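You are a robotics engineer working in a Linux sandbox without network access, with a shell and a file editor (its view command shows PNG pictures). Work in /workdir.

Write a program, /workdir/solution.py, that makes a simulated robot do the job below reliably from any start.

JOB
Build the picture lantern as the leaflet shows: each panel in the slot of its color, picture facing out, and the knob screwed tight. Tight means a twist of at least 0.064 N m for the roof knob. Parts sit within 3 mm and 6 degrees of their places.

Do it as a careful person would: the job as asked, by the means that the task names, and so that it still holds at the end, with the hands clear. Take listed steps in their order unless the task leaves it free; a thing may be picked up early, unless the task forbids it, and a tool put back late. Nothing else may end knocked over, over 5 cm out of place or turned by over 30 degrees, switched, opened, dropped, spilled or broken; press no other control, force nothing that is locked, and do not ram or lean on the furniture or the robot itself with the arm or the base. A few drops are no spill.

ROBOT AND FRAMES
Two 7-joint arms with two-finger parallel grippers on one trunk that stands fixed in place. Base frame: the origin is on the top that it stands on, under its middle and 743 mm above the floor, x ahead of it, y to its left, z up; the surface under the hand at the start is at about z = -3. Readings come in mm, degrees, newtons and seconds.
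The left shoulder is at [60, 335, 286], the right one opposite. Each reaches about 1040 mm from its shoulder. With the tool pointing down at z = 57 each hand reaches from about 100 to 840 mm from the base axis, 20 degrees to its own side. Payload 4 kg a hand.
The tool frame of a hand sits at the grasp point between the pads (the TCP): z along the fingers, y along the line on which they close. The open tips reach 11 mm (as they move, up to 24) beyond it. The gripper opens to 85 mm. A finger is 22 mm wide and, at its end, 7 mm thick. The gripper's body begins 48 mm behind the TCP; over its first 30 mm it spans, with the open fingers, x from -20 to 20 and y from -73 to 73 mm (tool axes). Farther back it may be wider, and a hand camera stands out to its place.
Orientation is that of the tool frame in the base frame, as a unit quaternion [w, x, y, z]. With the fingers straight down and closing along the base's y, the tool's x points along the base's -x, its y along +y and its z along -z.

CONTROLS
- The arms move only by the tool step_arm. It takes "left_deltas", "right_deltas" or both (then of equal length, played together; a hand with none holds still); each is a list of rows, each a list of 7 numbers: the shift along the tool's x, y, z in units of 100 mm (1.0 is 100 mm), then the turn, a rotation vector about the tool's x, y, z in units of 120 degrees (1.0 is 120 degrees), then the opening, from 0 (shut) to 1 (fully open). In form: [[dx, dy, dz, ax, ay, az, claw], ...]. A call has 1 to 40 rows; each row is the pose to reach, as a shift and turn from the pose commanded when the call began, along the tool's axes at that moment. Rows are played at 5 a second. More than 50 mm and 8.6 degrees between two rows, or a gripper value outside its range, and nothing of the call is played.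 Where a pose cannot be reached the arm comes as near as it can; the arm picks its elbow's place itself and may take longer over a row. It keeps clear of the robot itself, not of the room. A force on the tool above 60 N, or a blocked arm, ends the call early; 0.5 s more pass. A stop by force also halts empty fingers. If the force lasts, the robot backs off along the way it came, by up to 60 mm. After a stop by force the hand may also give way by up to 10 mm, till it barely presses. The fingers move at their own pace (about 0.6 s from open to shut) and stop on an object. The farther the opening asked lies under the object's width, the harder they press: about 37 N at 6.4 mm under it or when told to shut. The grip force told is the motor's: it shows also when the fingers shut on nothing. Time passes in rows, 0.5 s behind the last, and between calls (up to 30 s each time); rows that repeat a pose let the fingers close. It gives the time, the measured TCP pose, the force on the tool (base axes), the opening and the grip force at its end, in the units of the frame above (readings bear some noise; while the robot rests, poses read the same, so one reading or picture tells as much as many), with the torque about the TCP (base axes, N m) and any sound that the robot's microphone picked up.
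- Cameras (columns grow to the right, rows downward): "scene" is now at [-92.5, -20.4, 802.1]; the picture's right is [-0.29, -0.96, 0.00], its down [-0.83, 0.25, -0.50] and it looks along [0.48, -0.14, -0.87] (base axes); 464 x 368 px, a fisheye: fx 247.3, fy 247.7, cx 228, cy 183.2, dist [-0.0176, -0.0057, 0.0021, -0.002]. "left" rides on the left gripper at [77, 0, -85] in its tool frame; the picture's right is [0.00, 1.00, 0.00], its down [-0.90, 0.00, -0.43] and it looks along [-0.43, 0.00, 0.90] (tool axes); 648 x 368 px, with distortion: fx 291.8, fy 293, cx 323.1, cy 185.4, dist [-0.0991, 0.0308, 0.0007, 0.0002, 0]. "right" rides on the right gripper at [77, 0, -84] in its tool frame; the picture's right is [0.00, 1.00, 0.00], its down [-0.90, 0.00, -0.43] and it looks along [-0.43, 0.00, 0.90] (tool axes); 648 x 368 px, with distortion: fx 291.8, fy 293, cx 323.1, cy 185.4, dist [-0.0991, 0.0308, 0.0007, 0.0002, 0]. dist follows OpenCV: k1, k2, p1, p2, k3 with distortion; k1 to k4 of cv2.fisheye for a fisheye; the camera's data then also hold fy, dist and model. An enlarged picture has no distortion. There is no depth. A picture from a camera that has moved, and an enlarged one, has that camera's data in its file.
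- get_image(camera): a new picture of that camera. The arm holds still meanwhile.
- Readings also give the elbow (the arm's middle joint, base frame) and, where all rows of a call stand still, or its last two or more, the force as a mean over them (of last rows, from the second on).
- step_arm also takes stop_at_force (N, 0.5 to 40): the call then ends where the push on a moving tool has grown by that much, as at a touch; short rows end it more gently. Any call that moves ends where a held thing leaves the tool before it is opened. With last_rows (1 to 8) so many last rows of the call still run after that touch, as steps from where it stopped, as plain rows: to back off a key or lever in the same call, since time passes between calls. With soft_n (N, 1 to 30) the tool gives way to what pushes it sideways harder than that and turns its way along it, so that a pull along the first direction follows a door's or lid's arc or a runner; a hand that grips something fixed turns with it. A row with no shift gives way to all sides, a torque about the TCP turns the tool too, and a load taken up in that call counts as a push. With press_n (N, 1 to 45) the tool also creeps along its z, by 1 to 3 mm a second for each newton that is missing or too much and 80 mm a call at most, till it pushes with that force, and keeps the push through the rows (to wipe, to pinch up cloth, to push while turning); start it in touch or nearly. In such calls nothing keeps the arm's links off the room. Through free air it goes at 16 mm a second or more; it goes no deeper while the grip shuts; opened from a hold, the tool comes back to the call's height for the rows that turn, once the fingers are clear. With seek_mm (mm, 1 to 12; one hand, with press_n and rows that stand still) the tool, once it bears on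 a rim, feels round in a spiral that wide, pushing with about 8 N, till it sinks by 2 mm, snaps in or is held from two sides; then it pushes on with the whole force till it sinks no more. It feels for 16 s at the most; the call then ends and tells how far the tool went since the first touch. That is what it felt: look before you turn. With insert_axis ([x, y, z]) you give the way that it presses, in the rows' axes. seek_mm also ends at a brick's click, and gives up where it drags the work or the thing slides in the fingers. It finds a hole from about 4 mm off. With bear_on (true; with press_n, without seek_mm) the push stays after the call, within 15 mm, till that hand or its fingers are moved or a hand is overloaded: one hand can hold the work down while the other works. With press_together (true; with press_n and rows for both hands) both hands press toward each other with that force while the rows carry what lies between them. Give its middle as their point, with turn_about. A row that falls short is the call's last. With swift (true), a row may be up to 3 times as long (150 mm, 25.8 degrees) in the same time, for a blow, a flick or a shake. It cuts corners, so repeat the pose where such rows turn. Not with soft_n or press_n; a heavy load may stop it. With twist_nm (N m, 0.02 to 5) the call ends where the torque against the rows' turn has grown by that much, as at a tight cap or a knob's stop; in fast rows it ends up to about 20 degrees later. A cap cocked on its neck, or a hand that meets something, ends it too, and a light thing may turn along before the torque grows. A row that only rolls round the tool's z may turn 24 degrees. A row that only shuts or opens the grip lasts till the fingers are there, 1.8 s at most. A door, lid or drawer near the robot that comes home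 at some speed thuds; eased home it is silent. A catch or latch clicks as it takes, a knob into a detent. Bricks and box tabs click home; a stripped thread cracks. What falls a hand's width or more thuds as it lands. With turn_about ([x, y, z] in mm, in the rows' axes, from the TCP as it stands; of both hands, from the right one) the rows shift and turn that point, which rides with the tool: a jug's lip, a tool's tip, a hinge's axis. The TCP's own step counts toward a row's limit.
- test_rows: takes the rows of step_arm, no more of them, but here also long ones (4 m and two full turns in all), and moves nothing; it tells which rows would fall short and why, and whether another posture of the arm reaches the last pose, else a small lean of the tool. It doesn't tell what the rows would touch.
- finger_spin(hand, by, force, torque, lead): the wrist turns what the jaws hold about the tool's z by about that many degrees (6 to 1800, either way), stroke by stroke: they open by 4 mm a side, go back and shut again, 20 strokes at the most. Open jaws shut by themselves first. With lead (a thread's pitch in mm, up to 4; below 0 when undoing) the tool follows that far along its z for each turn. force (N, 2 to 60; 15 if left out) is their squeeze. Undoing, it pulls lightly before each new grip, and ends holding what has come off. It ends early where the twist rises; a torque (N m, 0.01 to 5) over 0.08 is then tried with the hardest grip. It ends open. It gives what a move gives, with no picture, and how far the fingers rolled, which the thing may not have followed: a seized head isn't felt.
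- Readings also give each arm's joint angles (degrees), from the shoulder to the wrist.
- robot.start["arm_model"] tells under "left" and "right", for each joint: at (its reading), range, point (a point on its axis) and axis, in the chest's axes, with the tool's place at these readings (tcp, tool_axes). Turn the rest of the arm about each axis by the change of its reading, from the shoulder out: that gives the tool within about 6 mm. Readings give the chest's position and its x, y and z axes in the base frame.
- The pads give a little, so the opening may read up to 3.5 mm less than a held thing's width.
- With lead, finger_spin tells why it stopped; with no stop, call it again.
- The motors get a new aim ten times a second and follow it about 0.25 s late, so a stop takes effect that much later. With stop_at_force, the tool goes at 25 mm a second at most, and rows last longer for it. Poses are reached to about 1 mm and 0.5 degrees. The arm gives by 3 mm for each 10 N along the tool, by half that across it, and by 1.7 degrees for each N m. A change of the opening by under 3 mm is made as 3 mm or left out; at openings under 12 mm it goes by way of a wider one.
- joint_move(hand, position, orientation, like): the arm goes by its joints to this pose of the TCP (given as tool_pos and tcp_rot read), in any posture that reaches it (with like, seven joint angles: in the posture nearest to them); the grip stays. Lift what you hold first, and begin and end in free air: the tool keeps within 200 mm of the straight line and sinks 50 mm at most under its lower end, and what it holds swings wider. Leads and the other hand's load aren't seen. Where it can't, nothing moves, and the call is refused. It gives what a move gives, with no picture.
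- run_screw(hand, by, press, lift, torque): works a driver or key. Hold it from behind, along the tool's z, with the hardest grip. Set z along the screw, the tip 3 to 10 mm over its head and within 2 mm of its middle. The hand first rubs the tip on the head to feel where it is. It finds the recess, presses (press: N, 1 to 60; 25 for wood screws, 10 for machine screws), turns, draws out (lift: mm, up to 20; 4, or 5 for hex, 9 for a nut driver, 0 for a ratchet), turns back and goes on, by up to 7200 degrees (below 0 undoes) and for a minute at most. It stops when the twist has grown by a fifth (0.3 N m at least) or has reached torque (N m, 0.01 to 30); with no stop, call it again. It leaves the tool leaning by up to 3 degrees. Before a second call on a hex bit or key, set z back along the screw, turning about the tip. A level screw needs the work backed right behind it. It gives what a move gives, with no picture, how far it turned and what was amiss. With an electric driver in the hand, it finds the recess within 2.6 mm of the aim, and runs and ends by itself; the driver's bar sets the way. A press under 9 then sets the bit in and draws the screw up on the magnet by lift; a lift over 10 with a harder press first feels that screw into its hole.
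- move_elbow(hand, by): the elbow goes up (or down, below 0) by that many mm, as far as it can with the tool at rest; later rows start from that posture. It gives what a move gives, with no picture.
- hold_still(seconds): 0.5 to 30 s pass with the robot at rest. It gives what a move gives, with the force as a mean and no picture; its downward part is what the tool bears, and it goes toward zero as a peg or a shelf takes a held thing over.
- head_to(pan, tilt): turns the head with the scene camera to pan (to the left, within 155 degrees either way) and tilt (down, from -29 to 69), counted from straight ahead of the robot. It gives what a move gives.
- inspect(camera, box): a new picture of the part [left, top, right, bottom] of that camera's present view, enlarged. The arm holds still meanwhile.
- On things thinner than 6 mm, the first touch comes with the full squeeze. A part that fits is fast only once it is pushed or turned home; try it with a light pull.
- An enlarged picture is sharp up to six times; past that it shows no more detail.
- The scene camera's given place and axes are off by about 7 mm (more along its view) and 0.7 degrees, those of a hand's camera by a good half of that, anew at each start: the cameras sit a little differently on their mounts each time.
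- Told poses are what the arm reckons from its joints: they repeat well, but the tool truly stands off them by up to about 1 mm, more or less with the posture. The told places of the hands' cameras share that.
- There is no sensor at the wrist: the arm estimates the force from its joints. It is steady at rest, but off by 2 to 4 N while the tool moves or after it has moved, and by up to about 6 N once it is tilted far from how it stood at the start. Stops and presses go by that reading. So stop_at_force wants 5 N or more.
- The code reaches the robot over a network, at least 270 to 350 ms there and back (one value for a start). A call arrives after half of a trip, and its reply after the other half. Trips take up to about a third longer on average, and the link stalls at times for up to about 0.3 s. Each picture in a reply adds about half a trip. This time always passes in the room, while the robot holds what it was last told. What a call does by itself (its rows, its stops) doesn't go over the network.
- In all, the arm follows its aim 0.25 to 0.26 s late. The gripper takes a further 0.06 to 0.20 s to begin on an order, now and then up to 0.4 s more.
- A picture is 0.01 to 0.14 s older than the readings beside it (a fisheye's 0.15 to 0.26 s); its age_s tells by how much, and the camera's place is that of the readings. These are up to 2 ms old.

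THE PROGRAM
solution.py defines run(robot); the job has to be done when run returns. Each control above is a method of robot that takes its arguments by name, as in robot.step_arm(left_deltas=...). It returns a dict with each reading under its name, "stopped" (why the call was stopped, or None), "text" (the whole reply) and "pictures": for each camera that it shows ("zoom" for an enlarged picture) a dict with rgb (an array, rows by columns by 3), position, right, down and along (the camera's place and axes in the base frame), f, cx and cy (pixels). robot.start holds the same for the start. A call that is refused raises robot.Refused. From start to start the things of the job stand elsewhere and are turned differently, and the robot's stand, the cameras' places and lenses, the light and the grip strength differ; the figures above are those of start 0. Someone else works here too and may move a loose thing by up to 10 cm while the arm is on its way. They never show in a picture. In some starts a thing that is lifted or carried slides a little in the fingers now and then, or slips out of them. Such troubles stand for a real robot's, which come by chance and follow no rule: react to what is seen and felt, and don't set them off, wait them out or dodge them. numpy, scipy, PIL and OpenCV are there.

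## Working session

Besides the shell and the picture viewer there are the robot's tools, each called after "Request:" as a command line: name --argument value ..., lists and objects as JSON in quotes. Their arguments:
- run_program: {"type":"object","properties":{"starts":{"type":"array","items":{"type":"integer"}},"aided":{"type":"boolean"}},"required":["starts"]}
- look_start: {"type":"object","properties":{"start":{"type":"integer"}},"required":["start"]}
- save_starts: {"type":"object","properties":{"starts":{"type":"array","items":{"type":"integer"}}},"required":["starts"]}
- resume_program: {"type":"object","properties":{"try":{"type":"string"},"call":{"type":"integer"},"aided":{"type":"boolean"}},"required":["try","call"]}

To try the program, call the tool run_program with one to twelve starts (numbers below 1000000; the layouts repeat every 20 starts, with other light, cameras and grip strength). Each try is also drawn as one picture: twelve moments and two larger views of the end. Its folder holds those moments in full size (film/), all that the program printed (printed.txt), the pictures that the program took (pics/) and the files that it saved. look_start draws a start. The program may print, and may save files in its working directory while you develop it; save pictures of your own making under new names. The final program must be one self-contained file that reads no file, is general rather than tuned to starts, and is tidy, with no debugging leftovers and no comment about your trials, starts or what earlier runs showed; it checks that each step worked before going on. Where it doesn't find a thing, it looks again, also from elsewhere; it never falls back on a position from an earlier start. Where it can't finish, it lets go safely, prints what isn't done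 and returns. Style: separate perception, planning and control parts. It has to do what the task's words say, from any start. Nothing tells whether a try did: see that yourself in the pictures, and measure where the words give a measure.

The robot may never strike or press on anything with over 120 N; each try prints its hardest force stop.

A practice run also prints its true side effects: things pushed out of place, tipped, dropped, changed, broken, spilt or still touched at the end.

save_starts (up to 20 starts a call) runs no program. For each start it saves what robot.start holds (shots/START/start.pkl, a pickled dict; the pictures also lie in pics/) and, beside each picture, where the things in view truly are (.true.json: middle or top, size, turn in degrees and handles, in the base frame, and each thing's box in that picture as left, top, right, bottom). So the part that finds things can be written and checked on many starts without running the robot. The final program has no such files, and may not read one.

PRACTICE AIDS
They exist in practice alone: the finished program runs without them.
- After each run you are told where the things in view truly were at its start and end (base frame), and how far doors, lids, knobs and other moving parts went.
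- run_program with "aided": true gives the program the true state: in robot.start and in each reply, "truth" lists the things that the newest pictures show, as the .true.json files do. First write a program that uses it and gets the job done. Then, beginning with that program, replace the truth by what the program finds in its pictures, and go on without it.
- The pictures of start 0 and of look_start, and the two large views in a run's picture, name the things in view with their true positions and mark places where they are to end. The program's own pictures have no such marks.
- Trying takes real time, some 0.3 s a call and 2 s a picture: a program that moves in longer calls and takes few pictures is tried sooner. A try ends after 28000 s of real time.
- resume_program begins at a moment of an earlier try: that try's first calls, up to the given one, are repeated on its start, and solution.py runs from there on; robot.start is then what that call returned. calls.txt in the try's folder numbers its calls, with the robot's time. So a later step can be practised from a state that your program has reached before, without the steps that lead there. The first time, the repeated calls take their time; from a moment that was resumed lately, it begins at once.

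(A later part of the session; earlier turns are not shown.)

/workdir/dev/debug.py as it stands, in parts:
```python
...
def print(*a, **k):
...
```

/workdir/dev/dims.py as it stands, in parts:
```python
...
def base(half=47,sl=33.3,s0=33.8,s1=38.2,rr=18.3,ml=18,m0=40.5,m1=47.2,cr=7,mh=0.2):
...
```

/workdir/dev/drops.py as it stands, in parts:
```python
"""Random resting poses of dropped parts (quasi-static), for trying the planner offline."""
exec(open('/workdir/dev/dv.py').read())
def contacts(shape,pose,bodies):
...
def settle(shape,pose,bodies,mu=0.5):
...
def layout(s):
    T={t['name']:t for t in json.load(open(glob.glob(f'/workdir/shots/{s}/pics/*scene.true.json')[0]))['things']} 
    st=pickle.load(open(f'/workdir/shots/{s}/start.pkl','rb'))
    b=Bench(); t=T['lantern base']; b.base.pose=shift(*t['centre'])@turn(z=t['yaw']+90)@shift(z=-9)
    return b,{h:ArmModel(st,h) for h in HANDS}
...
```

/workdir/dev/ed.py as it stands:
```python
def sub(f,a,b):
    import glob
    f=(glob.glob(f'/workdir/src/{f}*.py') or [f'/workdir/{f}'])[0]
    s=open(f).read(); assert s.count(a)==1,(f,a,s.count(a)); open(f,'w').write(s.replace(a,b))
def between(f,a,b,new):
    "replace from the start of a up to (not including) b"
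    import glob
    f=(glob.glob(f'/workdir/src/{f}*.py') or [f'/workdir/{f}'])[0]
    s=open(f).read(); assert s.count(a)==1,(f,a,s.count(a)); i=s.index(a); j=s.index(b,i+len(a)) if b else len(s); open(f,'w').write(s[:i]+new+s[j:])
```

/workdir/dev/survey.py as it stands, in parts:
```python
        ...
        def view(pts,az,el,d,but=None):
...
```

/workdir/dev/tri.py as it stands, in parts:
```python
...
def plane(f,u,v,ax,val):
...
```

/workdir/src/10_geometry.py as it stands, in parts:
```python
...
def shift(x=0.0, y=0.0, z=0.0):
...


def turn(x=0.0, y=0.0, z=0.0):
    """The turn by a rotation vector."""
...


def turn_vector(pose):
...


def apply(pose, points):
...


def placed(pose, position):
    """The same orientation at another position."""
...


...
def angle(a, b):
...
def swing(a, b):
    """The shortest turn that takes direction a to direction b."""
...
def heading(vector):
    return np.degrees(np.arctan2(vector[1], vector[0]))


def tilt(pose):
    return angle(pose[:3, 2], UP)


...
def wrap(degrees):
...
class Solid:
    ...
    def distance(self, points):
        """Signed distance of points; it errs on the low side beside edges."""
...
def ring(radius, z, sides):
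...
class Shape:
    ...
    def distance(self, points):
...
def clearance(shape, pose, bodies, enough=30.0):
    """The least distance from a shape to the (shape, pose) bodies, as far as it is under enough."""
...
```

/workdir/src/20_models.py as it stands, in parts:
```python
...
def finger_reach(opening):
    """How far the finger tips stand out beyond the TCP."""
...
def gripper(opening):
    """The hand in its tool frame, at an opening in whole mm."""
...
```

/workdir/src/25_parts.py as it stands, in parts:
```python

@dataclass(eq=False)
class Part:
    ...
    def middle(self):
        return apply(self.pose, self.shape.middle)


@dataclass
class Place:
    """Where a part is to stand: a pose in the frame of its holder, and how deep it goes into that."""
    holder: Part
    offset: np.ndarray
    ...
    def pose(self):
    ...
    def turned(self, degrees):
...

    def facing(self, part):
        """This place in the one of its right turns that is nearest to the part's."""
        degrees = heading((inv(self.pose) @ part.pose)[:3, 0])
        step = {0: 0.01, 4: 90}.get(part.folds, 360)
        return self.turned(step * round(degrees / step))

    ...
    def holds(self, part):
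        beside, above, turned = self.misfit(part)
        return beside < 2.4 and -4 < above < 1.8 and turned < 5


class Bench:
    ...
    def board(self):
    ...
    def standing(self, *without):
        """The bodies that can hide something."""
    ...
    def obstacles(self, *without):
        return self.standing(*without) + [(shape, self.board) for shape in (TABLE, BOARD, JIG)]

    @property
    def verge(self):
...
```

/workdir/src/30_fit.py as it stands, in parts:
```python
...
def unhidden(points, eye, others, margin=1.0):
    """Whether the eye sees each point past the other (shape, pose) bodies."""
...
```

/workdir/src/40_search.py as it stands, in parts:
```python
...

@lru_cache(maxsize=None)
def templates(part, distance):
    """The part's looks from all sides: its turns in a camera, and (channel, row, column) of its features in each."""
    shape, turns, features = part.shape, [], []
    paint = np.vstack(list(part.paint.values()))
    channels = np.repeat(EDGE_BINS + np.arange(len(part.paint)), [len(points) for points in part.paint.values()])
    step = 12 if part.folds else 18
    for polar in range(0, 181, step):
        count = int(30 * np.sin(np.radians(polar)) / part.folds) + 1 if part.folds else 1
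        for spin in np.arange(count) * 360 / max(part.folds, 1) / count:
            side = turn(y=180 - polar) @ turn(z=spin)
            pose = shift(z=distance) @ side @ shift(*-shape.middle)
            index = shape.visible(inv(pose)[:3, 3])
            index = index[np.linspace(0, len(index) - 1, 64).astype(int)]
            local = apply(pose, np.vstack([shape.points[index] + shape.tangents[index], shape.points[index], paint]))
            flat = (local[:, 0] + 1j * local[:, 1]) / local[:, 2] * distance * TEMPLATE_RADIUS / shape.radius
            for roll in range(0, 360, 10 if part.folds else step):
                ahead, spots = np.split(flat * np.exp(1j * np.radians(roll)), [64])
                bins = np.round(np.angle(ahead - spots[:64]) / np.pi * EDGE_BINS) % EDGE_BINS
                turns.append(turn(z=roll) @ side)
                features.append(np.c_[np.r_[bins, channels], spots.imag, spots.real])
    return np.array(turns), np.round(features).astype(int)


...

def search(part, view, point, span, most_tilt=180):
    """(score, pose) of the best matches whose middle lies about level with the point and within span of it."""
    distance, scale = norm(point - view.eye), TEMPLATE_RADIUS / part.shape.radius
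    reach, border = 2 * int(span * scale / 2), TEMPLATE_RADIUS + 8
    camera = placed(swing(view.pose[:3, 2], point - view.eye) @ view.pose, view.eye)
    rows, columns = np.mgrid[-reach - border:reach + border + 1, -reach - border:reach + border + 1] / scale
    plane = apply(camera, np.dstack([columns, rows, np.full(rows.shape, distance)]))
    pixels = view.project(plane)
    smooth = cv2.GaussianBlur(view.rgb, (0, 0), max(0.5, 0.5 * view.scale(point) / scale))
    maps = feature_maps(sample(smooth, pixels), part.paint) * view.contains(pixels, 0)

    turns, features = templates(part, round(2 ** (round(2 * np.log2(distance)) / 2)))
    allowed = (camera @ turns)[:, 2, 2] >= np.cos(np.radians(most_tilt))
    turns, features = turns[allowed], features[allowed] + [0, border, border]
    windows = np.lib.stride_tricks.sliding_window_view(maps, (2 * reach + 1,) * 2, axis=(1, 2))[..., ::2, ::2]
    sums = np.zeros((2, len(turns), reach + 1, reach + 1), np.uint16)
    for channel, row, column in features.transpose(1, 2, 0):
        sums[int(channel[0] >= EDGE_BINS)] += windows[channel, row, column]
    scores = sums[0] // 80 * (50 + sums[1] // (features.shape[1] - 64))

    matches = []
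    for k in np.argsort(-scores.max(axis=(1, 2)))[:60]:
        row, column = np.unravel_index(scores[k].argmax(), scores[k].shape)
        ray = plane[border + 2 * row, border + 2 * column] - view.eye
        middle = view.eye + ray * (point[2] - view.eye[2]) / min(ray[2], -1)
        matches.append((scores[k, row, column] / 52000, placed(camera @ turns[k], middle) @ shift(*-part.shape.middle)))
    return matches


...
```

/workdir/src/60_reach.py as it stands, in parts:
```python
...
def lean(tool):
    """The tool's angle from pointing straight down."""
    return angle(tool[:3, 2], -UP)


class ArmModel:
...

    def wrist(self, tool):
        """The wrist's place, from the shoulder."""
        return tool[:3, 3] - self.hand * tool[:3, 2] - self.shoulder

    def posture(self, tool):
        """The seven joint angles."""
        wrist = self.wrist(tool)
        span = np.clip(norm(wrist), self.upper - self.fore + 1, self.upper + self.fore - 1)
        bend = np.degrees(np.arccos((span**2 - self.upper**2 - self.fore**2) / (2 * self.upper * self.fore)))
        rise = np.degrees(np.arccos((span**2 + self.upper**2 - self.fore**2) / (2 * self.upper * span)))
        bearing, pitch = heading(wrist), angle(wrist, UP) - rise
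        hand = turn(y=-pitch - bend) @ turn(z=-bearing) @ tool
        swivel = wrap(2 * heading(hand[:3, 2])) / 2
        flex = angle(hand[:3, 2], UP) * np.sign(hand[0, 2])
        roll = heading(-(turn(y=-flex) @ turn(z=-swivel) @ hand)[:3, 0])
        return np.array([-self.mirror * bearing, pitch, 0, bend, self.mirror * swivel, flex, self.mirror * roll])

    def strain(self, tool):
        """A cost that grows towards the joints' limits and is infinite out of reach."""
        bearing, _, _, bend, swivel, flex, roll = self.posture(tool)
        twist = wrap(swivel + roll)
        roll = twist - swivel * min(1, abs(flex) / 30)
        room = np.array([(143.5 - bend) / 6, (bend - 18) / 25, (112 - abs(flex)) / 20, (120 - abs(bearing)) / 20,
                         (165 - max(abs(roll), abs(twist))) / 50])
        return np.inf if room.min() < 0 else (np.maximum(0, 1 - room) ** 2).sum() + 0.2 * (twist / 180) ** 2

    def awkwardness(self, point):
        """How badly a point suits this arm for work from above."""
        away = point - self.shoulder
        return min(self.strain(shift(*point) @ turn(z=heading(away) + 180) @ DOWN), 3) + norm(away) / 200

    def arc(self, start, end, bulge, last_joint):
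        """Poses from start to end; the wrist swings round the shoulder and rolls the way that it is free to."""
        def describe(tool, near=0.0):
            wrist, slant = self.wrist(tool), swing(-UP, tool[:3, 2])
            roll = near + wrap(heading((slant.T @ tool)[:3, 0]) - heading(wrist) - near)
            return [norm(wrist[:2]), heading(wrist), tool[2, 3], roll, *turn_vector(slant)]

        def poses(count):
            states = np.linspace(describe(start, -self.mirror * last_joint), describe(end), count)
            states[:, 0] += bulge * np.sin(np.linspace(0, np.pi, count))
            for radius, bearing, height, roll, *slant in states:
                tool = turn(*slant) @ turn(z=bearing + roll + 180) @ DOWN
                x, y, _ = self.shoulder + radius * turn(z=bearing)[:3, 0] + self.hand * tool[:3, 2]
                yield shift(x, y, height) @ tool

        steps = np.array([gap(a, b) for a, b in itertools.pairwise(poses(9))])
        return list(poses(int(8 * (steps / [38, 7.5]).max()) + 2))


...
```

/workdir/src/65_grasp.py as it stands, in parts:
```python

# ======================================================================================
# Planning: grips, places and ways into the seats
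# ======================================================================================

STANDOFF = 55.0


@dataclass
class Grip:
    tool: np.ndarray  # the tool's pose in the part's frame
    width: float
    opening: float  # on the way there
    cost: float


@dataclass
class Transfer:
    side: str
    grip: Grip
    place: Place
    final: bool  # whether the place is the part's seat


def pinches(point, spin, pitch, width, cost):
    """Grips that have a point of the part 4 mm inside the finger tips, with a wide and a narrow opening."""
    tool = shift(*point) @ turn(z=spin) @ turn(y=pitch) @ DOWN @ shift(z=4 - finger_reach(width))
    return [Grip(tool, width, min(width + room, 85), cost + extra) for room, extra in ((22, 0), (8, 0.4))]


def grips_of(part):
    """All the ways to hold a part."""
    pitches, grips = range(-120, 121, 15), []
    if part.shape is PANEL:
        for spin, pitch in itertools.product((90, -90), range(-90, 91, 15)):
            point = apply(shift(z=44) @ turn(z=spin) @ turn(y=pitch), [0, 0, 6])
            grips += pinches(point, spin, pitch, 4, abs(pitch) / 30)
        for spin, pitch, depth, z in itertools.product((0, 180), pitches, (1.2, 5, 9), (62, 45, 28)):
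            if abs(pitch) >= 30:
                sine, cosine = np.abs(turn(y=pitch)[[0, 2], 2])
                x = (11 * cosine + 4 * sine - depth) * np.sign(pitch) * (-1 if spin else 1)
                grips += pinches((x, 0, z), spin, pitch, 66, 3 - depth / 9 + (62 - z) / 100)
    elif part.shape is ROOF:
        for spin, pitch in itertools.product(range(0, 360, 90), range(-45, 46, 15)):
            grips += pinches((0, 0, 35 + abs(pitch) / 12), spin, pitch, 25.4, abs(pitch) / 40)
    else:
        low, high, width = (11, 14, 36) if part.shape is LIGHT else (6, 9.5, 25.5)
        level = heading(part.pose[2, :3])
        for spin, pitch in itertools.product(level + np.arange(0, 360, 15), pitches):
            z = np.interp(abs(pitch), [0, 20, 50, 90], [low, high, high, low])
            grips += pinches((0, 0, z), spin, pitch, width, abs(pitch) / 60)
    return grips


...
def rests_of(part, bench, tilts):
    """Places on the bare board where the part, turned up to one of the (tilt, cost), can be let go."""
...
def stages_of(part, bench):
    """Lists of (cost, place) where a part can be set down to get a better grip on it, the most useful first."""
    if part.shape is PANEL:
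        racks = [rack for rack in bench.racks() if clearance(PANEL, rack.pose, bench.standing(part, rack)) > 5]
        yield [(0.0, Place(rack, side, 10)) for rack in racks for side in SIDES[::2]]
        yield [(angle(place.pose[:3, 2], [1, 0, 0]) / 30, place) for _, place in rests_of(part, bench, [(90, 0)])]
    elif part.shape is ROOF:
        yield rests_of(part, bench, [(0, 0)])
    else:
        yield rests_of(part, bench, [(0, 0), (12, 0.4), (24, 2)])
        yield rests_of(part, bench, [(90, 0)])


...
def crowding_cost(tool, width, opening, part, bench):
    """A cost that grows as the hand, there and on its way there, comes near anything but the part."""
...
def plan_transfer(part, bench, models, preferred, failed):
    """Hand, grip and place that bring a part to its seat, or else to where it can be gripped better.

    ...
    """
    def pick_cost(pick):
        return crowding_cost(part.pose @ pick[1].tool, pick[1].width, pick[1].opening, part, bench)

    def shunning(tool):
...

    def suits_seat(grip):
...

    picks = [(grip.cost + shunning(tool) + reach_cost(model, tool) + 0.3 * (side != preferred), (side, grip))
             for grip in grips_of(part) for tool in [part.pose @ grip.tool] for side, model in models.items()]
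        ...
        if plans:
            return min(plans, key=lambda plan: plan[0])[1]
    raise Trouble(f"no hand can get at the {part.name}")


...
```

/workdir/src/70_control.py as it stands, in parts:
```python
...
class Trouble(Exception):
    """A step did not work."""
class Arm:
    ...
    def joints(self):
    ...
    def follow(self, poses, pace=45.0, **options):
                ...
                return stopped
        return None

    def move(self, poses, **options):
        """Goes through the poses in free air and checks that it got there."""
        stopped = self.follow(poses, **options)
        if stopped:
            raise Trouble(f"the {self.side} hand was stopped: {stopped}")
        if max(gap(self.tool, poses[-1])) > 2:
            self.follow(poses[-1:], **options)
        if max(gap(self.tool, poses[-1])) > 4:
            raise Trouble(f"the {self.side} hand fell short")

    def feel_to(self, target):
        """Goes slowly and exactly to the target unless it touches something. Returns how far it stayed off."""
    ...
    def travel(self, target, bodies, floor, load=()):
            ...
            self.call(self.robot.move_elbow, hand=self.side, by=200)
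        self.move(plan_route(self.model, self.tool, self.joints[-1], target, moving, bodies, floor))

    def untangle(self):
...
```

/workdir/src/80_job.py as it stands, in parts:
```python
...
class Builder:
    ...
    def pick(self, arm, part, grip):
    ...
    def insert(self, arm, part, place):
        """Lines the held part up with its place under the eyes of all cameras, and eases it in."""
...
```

```bash
cd /workdir; (cd dev; OMP_NUM_THREADS=1 OPENBLAS_NUM_THREADS=1 timeout 560 python drops.py 300) ; cat > dev/e1.py <<'E'
from ed import *
sub('40','@lru_cache(maxsize=None)','@lru_cache(maxsize=8)')
sub('40','features.append(np.c_[np.r_[bins, channels], spots.imag, spots.real])','features.append(np.c_[np.r_[bins, channels], spots.imag, spots.real].round().astype(np.int16))')
sub('40','np.round(features).astype(int)','np.array(features)')
between('40','    turns, features = turns[allowed]','@dataclass','''    turns, features = turns[allowed], features[allowed] + np.int16([0, border, border])
    scores, spots = best_spots(maps, features, reach)
    matches = []
    for k in np.argsort(-scores)[:60]:
        ray = plane[tuple(border + spots[k])] - view.eye
        middle = view.eye + ray * (point[2] - view.eye[2]) / min(ray[2], -1)
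        matches.append((scores[k], placed(camera @ turns[k], middle) @ shift(*-part.shape.middle)))
    return matches


''')
sub('40','def search(','''def best_spots(maps, features, reach):
    """For each template, its best score in the maps and the (row, column) by which it is shifted there."""
    windows = np.lib.stride_tricks.sliding_window_view(maps, (2 * reach + 1,) * 2, axis=(1, 2))[..., ::2, ::2]
    scores, spots = [], []
    for batch in np.array_split(features, len(features) // 50 + 1):
        sums = np.zeros((2, len(batch), reach + 1, reach + 1), np.uint16)
        for channel, row, column in batch.transpose(1, 2, 0):
            sums[int(channel[0] >= EDGE_BINS)] += windows[channel, row, column]
        totals = (sums[0] // 80 * (50 + sums[1] // (batch.shape[1] - 64))).reshape(len(batch), -1)
        scores.extend(totals.max(axis=1))
        spots.extend(totals.argmax(axis=1))
    return np.array(scores) / 52000, 2 * np.transpose(np.divmod(spots, reach + 1))


def search(''')
sub('25','''        return apply(self.pose, self.shape.middle)
''','''        return apply(self.pose, self.shape.middle)

    @property
    def slide(self):
        """How far it can sink in the fingers before it falls."""
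        return min(0.7 * self.shape.radius, 34)
''')
sub('25','above < 1.8','above < 2.1')
sub('25','''        return self.standing(*without) + [(shape, self.board) for shape in (TABLE, BOARD, JIG)]
''','''        return self.standing(*without) + self.ground

    @property
    def ground(self):
        return [(shape, self.board) for shape in (TABLE, BOARD, JIG)]
''')
between('60','    def arc(',None,'''    def sweep(self, start, end, last_joint, bulge, straight):
        """Poses from start to end, straight or round the shoulder; the wrist rolls the way that it is free to."""
        def describe(tool, near=0.0):
            wrist, slant = self.wrist(tool), swing(-UP, tool[:3, 2])
            roll = near + wrap(heading((slant.T @ tool)[:3, 0]) - heading(wrist) - near)
            return [*tool[:3, 3], norm(wrist[:2]), heading(wrist), roll, *turn_vector(slant)]

        def poses(count):
            states = np.linspace(describe(start, -self.mirror * last_joint), describe(end), count)
            for phase, (x, y, z, radius, bearing, roll, *slant) in zip(np.linspace(0, np.pi, count), states):
                tool, outwards = turn(*slant) @ turn(z=bearing + roll + 180) @ DOWN, turn(z=bearing)[:3, 0]
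                if not straight:
                    x, y, _ = self.shoulder + radius * outwards + self.hand * tool[:3, 2]
                yield shift(*bulge * np.sin(phase) * outwards + [x, y, z]) @ tool

        steps = np.array([gap(a, b) for a, b in itertools.pairwise(poses(9))])
        return list(poses(int(8 * (steps / [38, 7.5]).max()) + 2))


def plan_route(model, start, last_joint, end, moving, bodies, floor):
    """Up, across at the lowest clear height above the floor, and down; or None. moving: the hand and its load."""
    def room(tool, body, enough):
        return min(clearance(shape, tool @ pose, [body], enough) for shape, pose in moving)

    lowest = max(start[2, 3], end[2, 3], floor)
    wide, narrow = [20] * len(bodies), [min(room(start, body, 5), room(end, body, 5)) - 1 for body in bodies]
    detours = sorted(itertools.product(range(0, 200, 20), (0, -70, 70, -150, 150)), key=lambda d: d[0] + abs(d[1]))
    for margins, (rise, bulge) in itertools.product((wide, narrow), detours):
        ends = (placed(tool, np.r_[tool[:2, 3], lowest + rise]) for tool in (start, end))
        path = model.sweep(*ends, last_joint, bulge, straight=len(moving) > 1)
        in_reach = [np.isfinite(model.strain(tool)) for tool in path[:-1]]
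        if in_reach == sorted(in_reach) and all(
                room(tool, body, margin) >= margin for tool in path[1:] for body, margin in zip(bodies, margins)):
            return path + [end]
    return None


def plan_viewpoints(model, mount, points, screens, bodies, wish, partner=None):
    """Clear tool poses, well apart, whose camera sees the points; the best first.

    wish: azimuth, elevation and distance of the camera; partner: another eye, whose line of sight is best crossed.
    """
    (azimuth, elevation, distance), centre, options, offered = wish, points.mean(axis=0), [], []
    for offset, (rise, stretch) in itertools.product(range(-180, 180, 15), ((0, 1), (12, 1), (0, 0.85), (8, 1.2))):
        camera = shift(*centre) @ turn(z=azimuth + offset - 90) @ turn(x=90 + elevation + rise) @ shift(z=-stretch * distance)
        tool = camera @ inv(mount)
        hidden = 1 - unhidden(points, camera[:3, 3], screens).mean()
        in_line = 0 if partner is None else np.cos(np.radians(azimuth + offset - heading(partner - centre))) ** 4
        options.append((model.strain(tool) + (offset / 70) ** 2 + rise / 20 + 4 * abs(stretch - 1) + 6 * hidden + 2 * in_line, tool))
    for cost, tool in sorted(options, key=lambda option: option[0]):
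        if np.isfinite(cost) and all(gap(tool, other)[0] > 90 for other in offered) and clearance(gripper(85), tool, bodies) > 22:
            offered.append(tool)
            yield tool
''')
sub('70','''        self.move(plan_route(self.model, self.tool, self.joints[-1], target, moving, bodies, floor))
''','''        route = plan_route(self.model, self.tool, self.joints[-1], target, moving, bodies, floor)
        if route is None:
            raise Trouble(f"the {self.side} hand has no clear way")
        self.move(route)
''')
sub('65','''        for spin, pitch in itertools.product(range(0, 360, 90), range(-45, 46, 15)):''','''        for spin, pitch in itertools.product(range(0, 360, 90), range(-90, 91, 15)):''')
sub('65','''        yield rests_of(part, bench, [(0, 0)])''','''        yield rests_of(part, bench, [(0, 0), (15, 0.5), (32, 1.5)])''')
sub('65','''        return crowding_cost(part.pose @ pick[1].tool,''','''        return crowding_cost(raised @ pick[1].tool,''')
sub('65','''    picks = [(grip.cost''','''    raised = shift(z=-clearance(*part.body, bench.ground, 0)) @ part.pose
    picks = [(grip.cost''')
sub('65','''    raise Trouble(f"no hand can get at the {part.name}")
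''','''    return None


def lifted(part):
    """The part's pose once it is free of what it stood in or on."""
    return shift(*26 * (part.pose[:3, 2] if tilt(part.pose) < 10 else UP)) @ part.pose


def hovering(part, place):
    """The part's pose over a place; it touches nothing there even if it has slid in the fingers."""
    outside = 10 * (part.shape is PANEL and place.holder is part.seat.holder and place.depth > 0)
    return shift(z=place.depth + max(part.slide + 4, 22)) @ place.pose @ shift(outside)
''')
E
cd dev; python e1.py
cat > t_plan.py <<'E'
from drops import *
import drops
C=pickle.load(open('/workdir/dev/drops.pkl','rb'))
def chain(seed):
    b,M=layout(seed%20); P,k=C[seed]
    for p,q in zip(b.parts,P): p.pose=q
    part=b.parts[k]; out=[]; t=time.time()
    loc=inv(b.board)@part.pose; desc=f"{seed} {part.name} at {apply(loc,part.shape.middle).round()} world {part.middle[:2].round()} up {loc[2,:3].round(2)}"
    for step in range(5):
        plan=plan_transfer(part,b,M,'left',[])
        if plan is None: out.append('NOPLAN'); break
        m=M[plan.side]; g=plan.grip; bodies=b.obstacles(part)+b.verge
        if plan_route(m,m.parked,25,part.pose@g.tool@shift(z=-STANDOFF),[(gripper(85),np.eye(4))],b.obstacles()+b.verge,180) is None: out.append('NOWAYTHERE'); break
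        st=lifted(part)@g.tool
        r=plan_route(m,st,m.posture(st)[-1],hovering(part,plan.place)@g.tool,[(gripper(round(g.width)),np.eye(4)),(part.shape,inv(g.tool))],bodies,0)
        if r is None: out.append('NOROUTE'); break
        out.append(f"{plan.side[0]}{g.width:.0f}>{'seat' if plan.final else plan.place.holder.name}({len(r)},{lean(part.pose@g.tool):.0f},{lean(plan.place.pose@g.tool):.0f},v{min(clearance(gripper(round(g.opening)),q@g.tool,b.verge) for q in (part.pose,plan.place.pose)):.0f})")
        if plan.final: break
        part.pose=plan.place.pose if plan.place.depth else settle(part.shape,plan.place.pose,b.ground)
    else: out.append('NOEND')
    return desc,out,time.time()-t
if __name__=='__main__':
    from multiprocessing import Pool
    ids=eval(sys.argv[1]); R=Pool(2).map(chain,ids,1); pickle.dump(R,open('/workdir/dev/chains.pkl','wb'))
    for d,o,t in R:
        if len(sys.argv)>2 or 'NO' in o[-1]: print(d,*o,f'{t:.0f}s')
    print(len(R),'mean t',np.mean([r[2] for r in R]),np.bincount([len(r[1]) for r in R]))
E
```

```text
multiprocessing.pool.RemoteTraceback: 
"""
Traceback (most recent call last):
  File "/workdir/dev/drops.py", line 43, in case
    rng=np.random.default_rng(seed); b,M=layout(seed%20); k=rng.choice([0,1,2,3,4,1,2,3,4,5,6]); part=b.parts[k]
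                                         ~~~~~~^^^^^^^^^
  File "/workdir/dev/drops.py", line 40, in layout
    b=Bench(); t=T['lantern base']; b.base.pose=shift(*t['centre'])@turn(z=t['yaw']+90)@shift(z=-9)
                 ~^^^^^^^^^^^^^^^^
KeyError: 'lantern base'
"""

The above exception was the direct cause of the following exception:

Traceback (most recent call last):
  File "/workdir/dev/drops.py", line 56, in <module>
    t=time.time(); C=Pool(2).map(case,range(int(sys.argv[1]))); pickle.dump(C,open('/workdir/dev/drops.pkl','wb')); print(time.time()-t)
                     ~~~~~~~~~~~^^^^^^^^^^^^^^^^^^^^^^^^^^^^^^
KeyError: 'lantern base'
```

```bash
cd /workdir/dev; OMP_NUM_THREADS=1 OPENBLAS_NUM_THREADS=1 timeout 570 python t_plan.py "range(150)"
```

```text
Traceback (most recent call last):
  File "/workdir/dev/t_plan.py", line 3, in <module>
    C=pickle.load(open('/workdir/dev/drops.pkl','rb'))
                  ~~~~^^^^^^^^^^^^^^^^^^^^^^^^^^^^^^^
FileNotFoundError: [Errno 2] No such file or directory: '/workdir/dev/drops.pkl'
```

```bash
cd /workdir/dev; python - <<'E'
exec(open('/workdir/dev/dv.py').read())
L={}
for s in range(20):
    T={t['name']:t for f in glob.glob(f'/workdir/shots/{s}/pics/*.true.json') for t in json.load(open(f))['things']}
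    if 'lantern base' in T: t=T['lantern base']; L[s]=shift(*t['centre'])@turn(z=t['yaw']+90)@shift(z=-9)
    else: t=T['lantern board']; L[s]=shift(*t['centre'])@turn(z=t['yaw']+90)@shift(-50,0,-2)
    print(s,L[s][:3,3].round(),round(heading(L[s][:3,0])),end='; ')
pickle.dump(L,open('layouts.pkl','wb'))
s=open('drops.py').read()
a=s.index("    T={t['name']"); b=s.index("    st=pickle")
s=s[:a]+s[b:]
s=s.replace("t=T['lantern base']; b.base.pose=shift(*t['centre'])@turn(z=t['yaw']+90)@shift(z=-9)","b.base.pose=pickle.load(open('/workdir/dev/layouts.pkl','rb'))[s]")
open('drops.py','w').write(s)
E
export OMP_NUM_THREADS=1 OPENBLAS_NUM_THREADS=1; timeout 300 python drops.py 300; timeout 270 python t_plan.py "range(100)"
```

```text
0 [289. -44.   5.] -1; 1 [248.  79.   7.] -3; 2 [282.  28.   7.] 3; 3 [250.  93.   1.] -7; 4 [257. 129.   5.] 6; 5 [229.  -6.   0.] 4; 6 [236.  91.   6.] 5; 7 [167.   8.  -1.] 5; 8 [197.  41.   7.] 2; 9 [218. 158.   8.] -5; 10 [267.  41.   4.] -3; 11 [274. -33.   2.] 6; 12 [209. -16.   4.] 2; 13 [276. -40.   7.] -4; 14 [260. -19.   7.] 4; 15 [266. -16.   5.] 3; 16 [236. -80.   0.] -6; 17 [264. -26.   2.] 4; 18 [255.  98.   5.] 3; 19 [272. 121.   1.] 7; 23.97229814529419
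[(np.int64(5), 129), (np.int64(1), 96), (np.int64(5), 1), (np.int64(4), 82), (np.int64(3), 78), (np.int64(3), 90), (np.int64(4), 90), (np.int64(6), 0), (np.int64(3), 90), (np.int64(4), 91), (np.int64(4), 90), (np.int64(1), 109), (np.int64(2), 86), (np.int64(5), 173), (np.int64(1), 90), (np.int64(6), 0), (np.int64(1), 86), (np.int64(4), 19), (np.int64(5), 1), (np.int64(2), 69), (np.int64(5), 135), (np.int64(3), 90), (np.int64(4), 90), (np.int64(0), 133), (np.int64(4), 95), (np.int64(1), 102), (np.int64(5), 9), (np.int64(0), 17), (np.int64(3), 92), (np.int64(6), 28), (np.int64(1), 82), (np.int64(2), 147), (np.int64(5), 144), (np.int64(5), 135), (np.int64(0), 0), (np.int64(1), 90), (np.int64(4), 84), (np.int64(1), 108), (np.int64(2), 101), (np.int64(6), 0), (np.int64(2), 91), (np.int64(3), 90), (np.int64(0), 0), (np.int64(1), 85), (np.int64(3), 90), (np.int64(6), 90), (np.int64(1), 90), (np.int64(1), 90), (np.int64(1), 93), (np.int64(0), 0), (np.int64(4), 90), (np.int64(4), 79), (np.int64(6), 52), (np.int64(4), 90), (np.int64(3), 81), (np.int64(6), 28), (np.int64(4), 90), (np.int64(0), 0), (np.int64(1), 99), (np.int64(4), 94)]
6 green panel at [113. -63.  11.] world [354.  38.] up [ 0.96 -0.26 -0.  ] NOPLAN 5s
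11 orange panel at [  2. -37.  29.] world [280. -70.] up [-0.84 -0.43 -0.33] NOWAYTHERE 7s
12 blue panel at [ 73. 103.   8.] world [278.  89.] up [-0.99  0.08  0.07] NOWAYTHERE 3s
13 roof at [  23. -125.   27.] world [ 291. -167.] up [-0.13  0.03 -0.99] NOPLAN 0s
14 orange panel at [ -21. -184.    2.] world [ 252. -204.] up [1. 0. 0.] l66>base(6,0,0,v30) l66>base(3,0,0,v30) l66>base(3,0,0,v30) l66>base(3,0,0,v30) l66>base(3,0,0,v30) NOEND 24s
16 orange panel at [70. 22. 14.] world [308. -65.] up [ 0.96 -0.27  0.07] l66>base(17,25,15,v30) l66>base(4,0,0,v30) r66>rack(27,45,45,v-69) NOWAYTHERE 16s
20 roof at [ -60. -146.   22.] world [ 226. -189.] up [-0.7  -0.   -0.71] NOPLAN 0s
23 tea light at [-134.  143.    5.] world [135. 251.] up [-0.73  0.   -0.68] NOWAYTHERE 2s
25 orange panel at [-44. -42.  21.] world [188. -51.] up [ 0.96 -0.2  -0.2 ] NOPLAN 4s
28 yellow panel at [ 81. 101.   8.] world [274. 144.] up [ 0.99  0.14 -0.03] NOWAYTHERE 3s
31 blue panel at [ 56. -53.  35.] world [335. -80.] up [ 0.55 -0.   -0.84] r66>base(15,42,15,v30) NOWAYTHERE 5s
32 roof at [-104.  -65.   15.] world [107. -84.] up [-0.58  0.04 -0.81] NOPLAN 0s
33 roof at [-19. -76.  22.] world [ 252. -115.] up [-0.7   0.   -0.71] NOPLAN 0s
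37 orange panel at [50. 17. 20.] world [313.  -6.] up [-0.93  0.18 -0.31] l66>base(8,21,0,v30) l66>base(3,0,0,v30) l66>base(3,0,0,v30) l66>base(3,0,0,v30) l66>base(3,0,0,v30) NOEND 21s
40 blue panel at [153. 147.   9.] world [444. 100.] up [-0.92 -0.39 -0.01] NOPLAN 3s
45 knob at [  14. -138.   13.] world [ 252. -143.] up [-1. -0. -0.] NOWAYTHERE 4s
46 orange panel at [  84. -143.    7.] world [332. -44.] up [-0.99  0.16 -0.  ] NOPLAN 2s
52 knob at [ 10. -76.  17.] world [222. -92.] up [-0.78  0.01  0.62] NOWAYTHERE 8s
53 green panel at [ 24. -99.   2.] world [ 293. -140.] up [-1.  0.  0.] l66>base(14,0,0,v30) NOWAYTHERE 9s
61 green panel at [ 55. -41.  28.] world [301.  35.] up [-0.56 -0.83 -0.  ] NOPLAN 2s
62 green panel at [ 22. -58.  29.] world [307. -29.] up [-0.54  0.84  0.  ] NOPLAN 1s
63 orange panel at [41. 89.  2.] world [301. 176.] up [ 1. -0.  0.] NOPLAN 4s
67 green panel at [ 66. -13.  44.] world [234.   1.] up [-0.53 -0.43 -0.73] NOPLAN 6s
68 orange panel at [ 96. 219.   9.] world [285. 263.] up [ 0.99 -0.14 -0.07] r66>base(18,20,15,v10) r66>base(11,0,0,v30) l66>base(3,0,0,v30) l66>base(3,0,0,v30) l66>base(3,0,0,v30) NOEND 26s
70 yellow panel at [ 43. 109.   2.] world [315. 148.] up [ 1.  0. -0.] l66>base(15,15,15,v30) NOWAYTHERE 9s
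74 blue panel at [86. 48. 16.] world [343.  35.] up [0.99 0.01 0.13] l66>base(25,8,15,v30) NOWAYTHERE 14s
75 yellow panel at [110. 185.  11.] world [366. 175.] up [-0.98 -0.02  0.22] NOWAYTHERE 4s
79 orange panel at [  94. -150.   32.] world [383. -17.] up [ 0.63 -0.   -0.77] NOPLAN 3s
82 yellow panel at [ 9. 55. 48.] world [288.  83.] up [-0.38 -0.55 -0.75] NOPLAN 1s
85 yellow panel at [ 39. 129.   2.] world [259. 125.] up [ 1. -0.  0.] NOWAYTHERE 4s
88 orange panel at [112.  67.  12.] world [307. 112.] up [-0.98  0.05  0.2 ] NOWAYTHERE 5s
90 yellow panel at [102.  58.  10.] world [371.  94.] up [ 0.99  0.11 -0.1 ] l66>base(27,11,15,v30) NOWAYTHERE 9s
93 knob at [ -54. -185.   12.] world [ 210. -221.] up [-0.7  -0.   -0.71] NOWAYTHERE 3s
98 yellow panel at [ 55. -35.  37.] world [312.  66.] up [ 0.4  -0.   -0.92] NOPLAN 4s
100 mean t 5.239315230846405 [ 0 47 40  9  1  0  3]
```

```bash
cd /workdir; cat > dev/e2.py <<'E'
from ed import *
sub('10','''    return np.degrees(np.arctan2(vector[1], vector[0]))''','''    return np.degrees(np.arctan2(vector[..., 1], vector[..., 0]))''')
sub('10','''def tilt(pose):
    return angle(pose[:3, 2], UP)''','''def zenith(vector):
    return np.degrees(np.arctan2(norm(vector[..., :2], axis=-1), vector[..., 2]))


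def tilt(pose):
    return zenith(pose[..., :3, 2])''')
sub('60','''    return angle(tool[:3, 2], -UP)''','''    return 180 - tilt(tool)''')
between('60','    def wrist(','    def awkwardness','''    def wrist(self, tool):
        """The wrist's place, from the shoulder."""
        return tool[..., :3, 3] - self.hand * tool[..., :3, 2] - self.shoulder

    def posture(self, tool):
        """The seven joint angles, for one tool pose or an array of them."""
        def undone(axis, about_z, about_y):
            level = (axis[..., 0] + 1j * axis[..., 1]) * np.exp(-1j * np.radians(about_z))
            upright = (axis[..., 2] + 1j * level.real) * np.exp(-1j * np.radians(about_y))
            return np.stack([upright.imag, level.imag, upright.real], axis=-1)

        wrist = self.wrist(tool)
        span = np.clip(norm(wrist, axis=-1), self.upper - self.fore + 1, self.upper + self.fore - 1)
        bend = np.degrees(np.arccos((span**2 - self.upper**2 - self.fore**2) / (2 * self.upper * self.fore)))
        rise = np.degrees(np.arccos((span**2 + self.upper**2 - self.fore**2) / (2 * self.upper * span)))
        bearing, pitch = heading(wrist), zenith(wrist) - rise
        across, along = (undone(tool[..., :3, k], bearing, pitch + bend) for k in (0, 2))
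        swivel, flex = wrap(2 * heading(along)) / 2, zenith(along) * np.sign(along[..., 0])
        roll = heading(-undone(across, swivel, flex))
        return np.array([-self.mirror * bearing, pitch, 0 * pitch, bend, self.mirror * swivel, flex, self.mirror * roll])

    def strain(self, tool):
        """A cost that grows towards the joints' limits and is infinite out of reach."""
        bearing, _, _, bend, swivel, flex, roll = self.posture(tool)
        twist = wrap(swivel + roll)
        roll = twist - swivel * np.minimum(1, abs(flex) / 30)
        room = np.array([(143.5 - bend) / 6, (bend - 18) / 25, (112 - abs(flex)) / 20, (120 - abs(bearing)) / 20,
                         (165 - np.maximum(abs(roll), abs(twist))) / 50])
        return np.where(room < 0, np.inf, np.maximum(0, 1 - room) ** 2).sum(axis=0) + 0.2 * (twist / 180) ** 2

''')
between('60','def plan_route(','def plan_viewpoints','''def plan_route(model, start, last_joint, end, moving, bodies, floor):
    """Up, across as low over the floor as is clear, and down; or None. moving: the hand and its load, in the tool's frame."""
    def room(tool, body, enough):
        return min(clearance(shape, tool @ pose, [body], enough) for shape, pose in moving)

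    lowest = max(min(start[2, 3], end[2, 3]), floor)
    wide, narrow = [20] * len(bodies), [min(room(start, body, 5), room(end, body, 5)) - 1 for body in bodies]
    detours = sorted(itertools.product(range(0, 260, 20), (0, -70, 70, -150, 150)), key=lambda d: d[0] + abs(d[1]))
    for margins, (rise, bulge) in itertools.product((wide, narrow), detours):
        ends = (shift(z=max(0, lowest + rise - tool[2, 3])) @ tool for tool in (start, end))
        path = model.sweep(*ends, last_joint, bulge, straight=len(moving) > 1)
        in_reach = np.isfinite(model.strain(np.array(path))).tolist()
        if in_reach == sorted(in_reach) and all(
                room(tool, body, margin) >= margin for tool in path[:0:-1] for body, margin in zip(bodies, margins)):
            return path + [end]
    return None


''')
open('/workdir/src/65_grasp.py','w').write('''

# ======================================================================================
# Planning: grips, places and ways into the seats
# ======================================================================================

STANDOFF = 55.0  # how far from a grip the hand begins its approach
HEADROOM = 180.0  # the least height at which an empty hand crosses the board


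@dataclass
class Grip:
    tool: np.ndarray  # the tool's pose in the part's frame
    width: float
    opening: float  # on the way there
    cost: float


@dataclass
class Transfer:
    side: str
    grip: Grip
    place: Place
    cost: float


def pinches(frame, pitch, width, cost):
    """Grips that close along the frame's y with its origin 4 mm inside the finger tips, opened wide or narrow."""
    tool = frame @ turn(y=pitch) @ DOWN @ shift(z=4 - finger_reach(width))
    openings = {min(width + 8, 85): 0.4, min(width + 22, 85): 0.0}
    return [Grip(tool, width, opening, cost + extra) for opening, extra in openings.items()]


def panel_grips():
    """By the faces, deep or at the rim, and by opposite edges."""
    for spin, pitch in itertools.product(SIDES[1::2], range(-90, 91, 15)):
        yield from pinches(shift(z=44) @ spin @ turn(y=pitch) @ shift(z=6), 0, 4, abs(pitch) / 30)
    for spin, rim, pitch in itertools.product(SIDES[1::2], range(0, 360, 45), range(-45, 46, 15)):
        point = np.round(turn(y=rim)[:3, 2]) * [22, 0, 29]
        yield from pinches(shift(z=40) @ spin @ shift(*point), rim + pitch, 4, 2.5)
    for quarter, spin, face, pitch in itertools.product(range(4), SIDES[::2], (1, -1), range(0, 91, 15)):
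        sine, cosine = turn(y=pitch)[[0, 2], 2]
        for depth, along in itertools.product((1.2, 5, 9), (22, 4, -14)):
            frame = shift(z=40) @ turn(x=90 * quarter) @ spin @ shift(face * (11 * cosine + 4 * sine - depth), 0, along)
            yield from pinches(frame, face * pitch, (66, 80)[quarter % 2], 3 + quarter % 2 - depth / 9 - along / 100)


def roof_grips():
    """By the chimney."""
    for spin, pitch in itertools.product(SIDES, range(-90, 91, 15)):
        yield from pinches(spin @ shift(6 * (pitch / 90) ** 3, 0, 35 + abs(pitch) / 12), pitch, 25.4, abs(pitch) / 40)


def round_grips(low, high, width, first_spin):
    """Across the diameter, at heights from low to high."""
    for spin, pitch in itertools.product(first_spin + np.arange(0, 360, 15), range(-120, 121, 15)):
        z = np.interp(abs(pitch), [0, 20, 50, 90], [low, high, high, low])
        yield from pinches(shift(z=z) @ turn(z=spin), pitch, width, abs(pitch) / 60)


def grips_of(part):
    if part.folds:
        return list(panel_grips() if part.shape is PANEL else roof_grips())
    return list(round_grips(*(11, 14, 36) if part.shape is LIGHT else (6, 9.5, 25.5), heading(part.pose[2, :3])))


def free_spots(part, bench, count=4):
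    """Places on the board, in the base's frame, that have the most room round them."""
    spots = np.array(list(itertools.product((-20, 10, 40), (-200, -160, -120, 120, 160, 200), [0.0])))
    room = np.min([shape.distance(apply(inv(pose) @ bench.board, spots + 8 * UP)) for shape, pose in bench.standing(part)], axis=0)
    chosen = []
    for spot in spots[np.argsort(-room)]:
        if all(norm(spot - other) > 65 for other in chosen):
            chosen.append(spot)
    return [bench.board_turn @ shift(*spot) for spot in chosen[:count]]


def rests_of(part, bench, attitude, cost):
    """(cost, place) where the part can be let go on the bare board, in this attitude and facing any way."""
    pose = placed(attitude, np.zeros(3)) @ shift(*-part.shape.middle)
    pose = shift(z=2 - apply(pose, part.shape.corners)[:, 2].min()) @ pose
    places = [Place(bench.base, spot @ turn(z=spin) @ pose) for spot in free_spots(part, bench) for spin in range(0, 360, 30)]
    return [(cost, place) for place in places if clearance(part.shape, place.pose, bench.standing(part)) > 15]


def stages_of(part, bench):
    """Lists of (cost, place), each one grip farther from the goal: the seat, upright, lying, and just out of a corner."""
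    def tilted(degrees, cost):
        return rests_of(part, bench, turn(y=-degrees) @ turn(z=-heading(part.pose[2, :3])), cost)

    yield [(0.0, part.seat.turned(spin)) for spin in range(0, 360, {0: 15, 4: 90}.get(part.folds, 360))]
    if part.shape is PANEL:
        racks = [rack for rack in bench.racks() if clearance(PANEL, rack.pose, bench.standing(part, rack)) > 5]
        yield [(6.0, Place(rack, side, 10)) for rack in racks for side in SIDES[::2]]
        yield rests_of(part, bench, turn(y=-90 * np.sign(part.pose[2, 0])), 2)
    else:
        yield tilted(0, 6) + tilted(12, 6.4) + tilted(32 if part.shape is ROOF else 24, 8)
        yield tilted(135 if part.shape is ROOF else 90, 2)
    yield tilted(tilt(part.pose), 25)


def lifted(pose):
    """A part's pose once it is free of what it stood in or on."""
    return shift(*26 * (pose[:3, 2] if tilt(pose) < 10 else UP)) @ pose


def hovering(part, place):
    """The part's pose over a place; it touches nothing there even if it has slid in the fingers."""
    outside = 10 * (part.shape is PANEL and place.is_seat_of(part))
    return shift(z=place.depth + max(part.slide + 4, 22)) @ place.pose @ shift(outside)


def way_in(place):
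    """A part's poses from just over the rim down into its place, wiggling where it enters."""
    rim = place.pose @ shift(z=place.depth)
    wiggle = [shift(*ring(0.5, z, 5)[k % 5]) for k, z in enumerate(np.arange(0.5, -2.5, -0.15))]
    return [rim @ pose for pose in (shift(z=3), *wiggle, shift(z=-3), shift(z=-place.depth - 0.5))]


def cheapest(costs, extras):
    """The index of about the lowest entry of an array of costs, or None; the extras are added to it only as needed.

    An extra is (axes, function): a further cost that is dear to work out and depends on the index along these axes.
    """
    priorities, added = costs.copy(), set()
    while np.isfinite(priorities.min(initial=np.inf)):
        index = np.unravel_index(priorities.argmin(), costs.shape)
        for axes, extra in extras:
            key = [index[axis] for axis in axes]
            if (extra, *key) not in added:
                added.add((extra, *key))
                entries, more = tuple(i if axis in axes else slice(None) for axis, i in enumerate(index)), extra(*key)
                costs[entries] += more
                priorities[entries] += more - 0.15
                break
        else:
            return index
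    return None


class TransferPlanner:
    """Chooses the hand, grip and place that bring a part to its seat, or else to where it can be gripped better."""

    def __init__(self, part, bench, models, grips, failures=()):
        """failures: (hand, tool pose) of picks that came to nothing; grips near them are shunned."""
        self.part, self.bench, self.models, self.grips, self.failures = part, bench, models, grips, failures
        self.holds = np.array([grip.tool for grip in grips])
        self.standing, self.obstacles = bench.standing(part), bench.obstacles(part)

    def plan(self, first_stage=0):
        """The best transfer from where the part is, or None."""
        plans, nearer = [], None
        for stage, places in enumerate(stages_of(self.part, self.bench)):
            if any(plan.cost < 8 * stage for plan in plans):
                break
            if stage >= first_stage and (plan := self.best(self.part.pose, places, nearer if stage == 2 else None)):
                plans.append(plan)
            nearer = places
        return min(plans, key=lambda plan: plan.cost, default=None)

    def best(self, pose, places, onward=None):
        """The best transfer from a pose to one of the places, and from there on to one of the onward places."""
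        def pick_cost(grip):
            return self.crowding(pose, self.grips[grip], self.grips[grip].opening, 1 / 6)

        def place_cost(grip, place):
            return self.crowding(places[place][1].pose, self.grips[grip], min(self.grips[grip].width + 10, 85), 1)

        def route_cost(side, grip, place):
            return self.route_cost(self.models[sides[side]], pose, self.grips[grip], places[place][1])

        def onward_cost(place):
            plan = self.best(places[place][1].pose, onward)
            return plan.cost - bounds[place] if plan else np.inf

        pose, sides = shift(z=-clearance(self.part.shape, pose, self.bench.ground, 0)) @ pose, list(self.models)
        costs = self.reach_costs(pose, places)
        extras = [((1,), pick_cost), ((1, 2), place_cost), ((0, 1, 2), route_cost)]
        if onward is not None:
            bounds = [self.reach_costs(place.pose, onward).min(initial=np.inf) for _, place in places]
            costs += bounds
            extras.insert(2, ((2,), onward_cost))
        index = cheapest(costs, extras)
        return index and Transfer(sides[index[0]], self.grips[index[1]], places[index[2]][1], costs[index])

    def reach_costs(self, pose, places):
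        """For each hand, grip and place, the cost of the transfer as far as it is quick to work out."""
        def reach_cost(model, tools):
            cost = model.strain(tools) + model.strain(tools @ shift(z=-STANDOFF)) + (lean(tools) / 50) ** 4 + lean(tools) / 100
            return np.where((lean(tools) < 62) & np.isfinite(model.strain(shift(z=90) @ tools)), cost, np.inf)

        costs = np.full((len(self.models), len(self.grips), len(places)), np.inf)
        usable = lean(pose @ self.holds) < 62
        if any(place.is_seat_of(self.part) for _, place in places):
            # The knob is screwed about the tool's axis, and a panel's edges must stay free.
            usable &= (lean(self.holds) < (1 if self.part.shape is KNOB else 50)) & [grip.width < 60 for grip in self.grips]
        holds, goals = self.holds[usable], np.reshape([place.pose for _, place in places], (-1, 4, 4))
        for row, (side, model) in zip(costs, self.models.items()):
            picks = np.array([grip.cost for grip in self.grips])[usable] + reach_cost(model, pose @ holds)
            for hand, tool in self.failures:
                unlike = norm((pose @ holds - tool) / [0.6, 0.6, 0.6, 15], axis=(1, 2))
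                picks += (1.5 if hand == side else 0.7) * np.exp(-unlike)
            row[usable] = picks[:, None] + reach_cost(model, goals @ holds[:, None]) + [cost for cost, _ in places]
        return costs + norm(goals[:, :3, 3] - pose[:3, 3], axis=1) / 300

    def crowding(self, pose, grip, opening, dread):
        """A cost that grows as the hand, in this grip and on its way to it, comes near other things or the verge."""
        hand, tool = gripper(round(opening)), pose @ grip.tool
        deepest = tool @ shift(z=finger_reach(grip.width) - finger_reach(opening))
        room = clearance(hand, deepest, self.obstacles, 1)
        if room < -0.5:
            return np.inf
        standoff = tool @ shift(z=-STANDOFF)
        way = [deepest, tool @ shift(z=-STANDOFF / 2), standoff, shift(z=50) @ standoff, shift(z=100) @ standoff]
        beside = min(clearance(hand, step, self.standing, 15) for step in way)
        if beside < -0.5:
            return np.inf
        trespass = 6 - min(clearance(hand, step, self.bench.verge, 6) for step in (tool, standoff))
        return 1 - room + (1 - beside / 15) ** 2 + dread * trespass

    def route_cost(self, model, pose, grip, place):
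        """Infinite unless there is a way to the grip and on to the place."""
        bodies, level = self.obstacles + self.bench.verge, self.bench.board[2, 3]
        moving = [(gripper(round(grip.opening)), np.eye(4)), (self.part.shape, inv(grip.tool))]
        legs = ((model.parked, pose @ grip.tool @ shift(z=-STANDOFF), moving[:1], level + HEADROOM),
                (lifted(pose) @ grip.tool, hovering(self.part, place) @ grip.tool, moving, level))
        routes = (plan_route(model, start, model.posture(start)[-1], end, load, bodies, floor) for start, end, load, floor in legs)
        return 0.0 if all(routes) else np.inf
''')
sub('25','''    def facing(self, part):''','''    def is_seat_of(self, part):
        return self.holder is part.seat.holder and self.depth == part.seat.depth

    def facing(self, part):''')
E
cd dev; python e2.py; python - <<'E'
s=open('/workdir/dev/t_plan.py').read()
s=s.replace("plan=plan_transfer(part,b,M,'left',[])","plan=TransferPlanner(part,b,M,grips_of(part)).plan()").replace("plan.final","plan.place.is_seat_of(part)").replace("})\")","},c{plan.cost:.0f})\")")
s=s.replace("R=Pool(2).map(chain,ids,1); pickle.dump(R,open('/workdir/dev/chains.pkl','wb'))\n    for d,o,t in R:","R=[]\n    for d,o,t in Pool(2).imap(chain,ids):\n        R.append((d,o,t)); pickle.dump(R,open('/workdir/dev/chains.pkl','wb'))").replace("'NO' in o[-1]:","'NO' in o[-1] or t>60:").replace("s')\n","s',flush=True)\n")
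open('/workdir/dev/t_plan.py','w').write(s)
E
export OMP_NUM_THREADS=1 OPENBLAS_NUM_THREADS=1;  timeout 570 python t_plan.py "range(100)"
```

```text
multiprocessing.pool.RemoteTraceback: 
"""
Traceback (most recent call last):
  File "/workdir/dev/t_plan.py", line 14, in chain
    st=lifted(part)@g.tool
       ~~~~~~^^^^^^
  File "/workdir/src/65_grasp.py", line 104, in lifted
    return shift(*26 * (pose[:3, 2] if tilt(pose) < 10 else UP)) @ pose
                                       ~~~~^^^^^^
  File "/workdir/src/10_geometry.py", line 90, in tilt
    return zenith(pose[..., :3, 2])
                  ~~~~^^^^^^^^^^^^
TypeError: 'Part' object is not subscriptable
"""

The above exception was the direct cause of the following exception:

Traceback (most recent call last):
  File "/workdir/dev/t_plan.py", line 25, in <module>
    for d,o,t in Pool(2).imap(chain,ids):
                 ~~~~~~~~~~~~^^^^^^^^^^^
TypeError: 'Part' object is not subscriptable
```

```bash
cd /workdir/dev; sed -i 's/lifted(part)@/lifted(part.pose)@/' t_plan.py; export OMP_NUM_THREADS=1 OPENBLAS_NUM_THREADS=1;  timeout 570 python t_plan.py "range(100)" 2>&1 | tail -40
```

```text
13 roof at [  23. -125.   27.] world [ 291. -167.] up [-0.13  0.03 -0.99] NOPLAN 0s
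16 orange panel at [70. 22. 14.] world [308. -65.] up [ 0.96 -0.27  0.07] r80>base(6,4,4,v30,c29) l66>base(3,0,0,v30,c28) l66>base(3,0,0,v30,c28) l66>base(3,0,0,v30,c28) l66>base(3,0,0,v30,c28) NOEND 156s
20 roof at [ -60. -146.   22.] world [ 226. -189.] up [-0.7  -0.   -0.71] NOPLAN 0s
32 roof at [-104.  -65.   15.] world [107. -84.] up [-0.58  0.04 -0.81] NOPLAN 24s
33 roof at [-19. -76.  22.] world [ 252. -115.] up [-0.7   0.   -0.71] NOPLAN 0s
68 orange panel at [ 96. 219.   9.] world [285. 263.] up [ 0.99 -0.14 -0.07] r80>base(11,8,8,v27,c29) r66>base(3,0,0,v30,c28) r66>base(3,0,0,v30,c28) r66>base(3,0,0,v30,c28) r66>base(3,0,0,v30,c28) NOEND 171s
```

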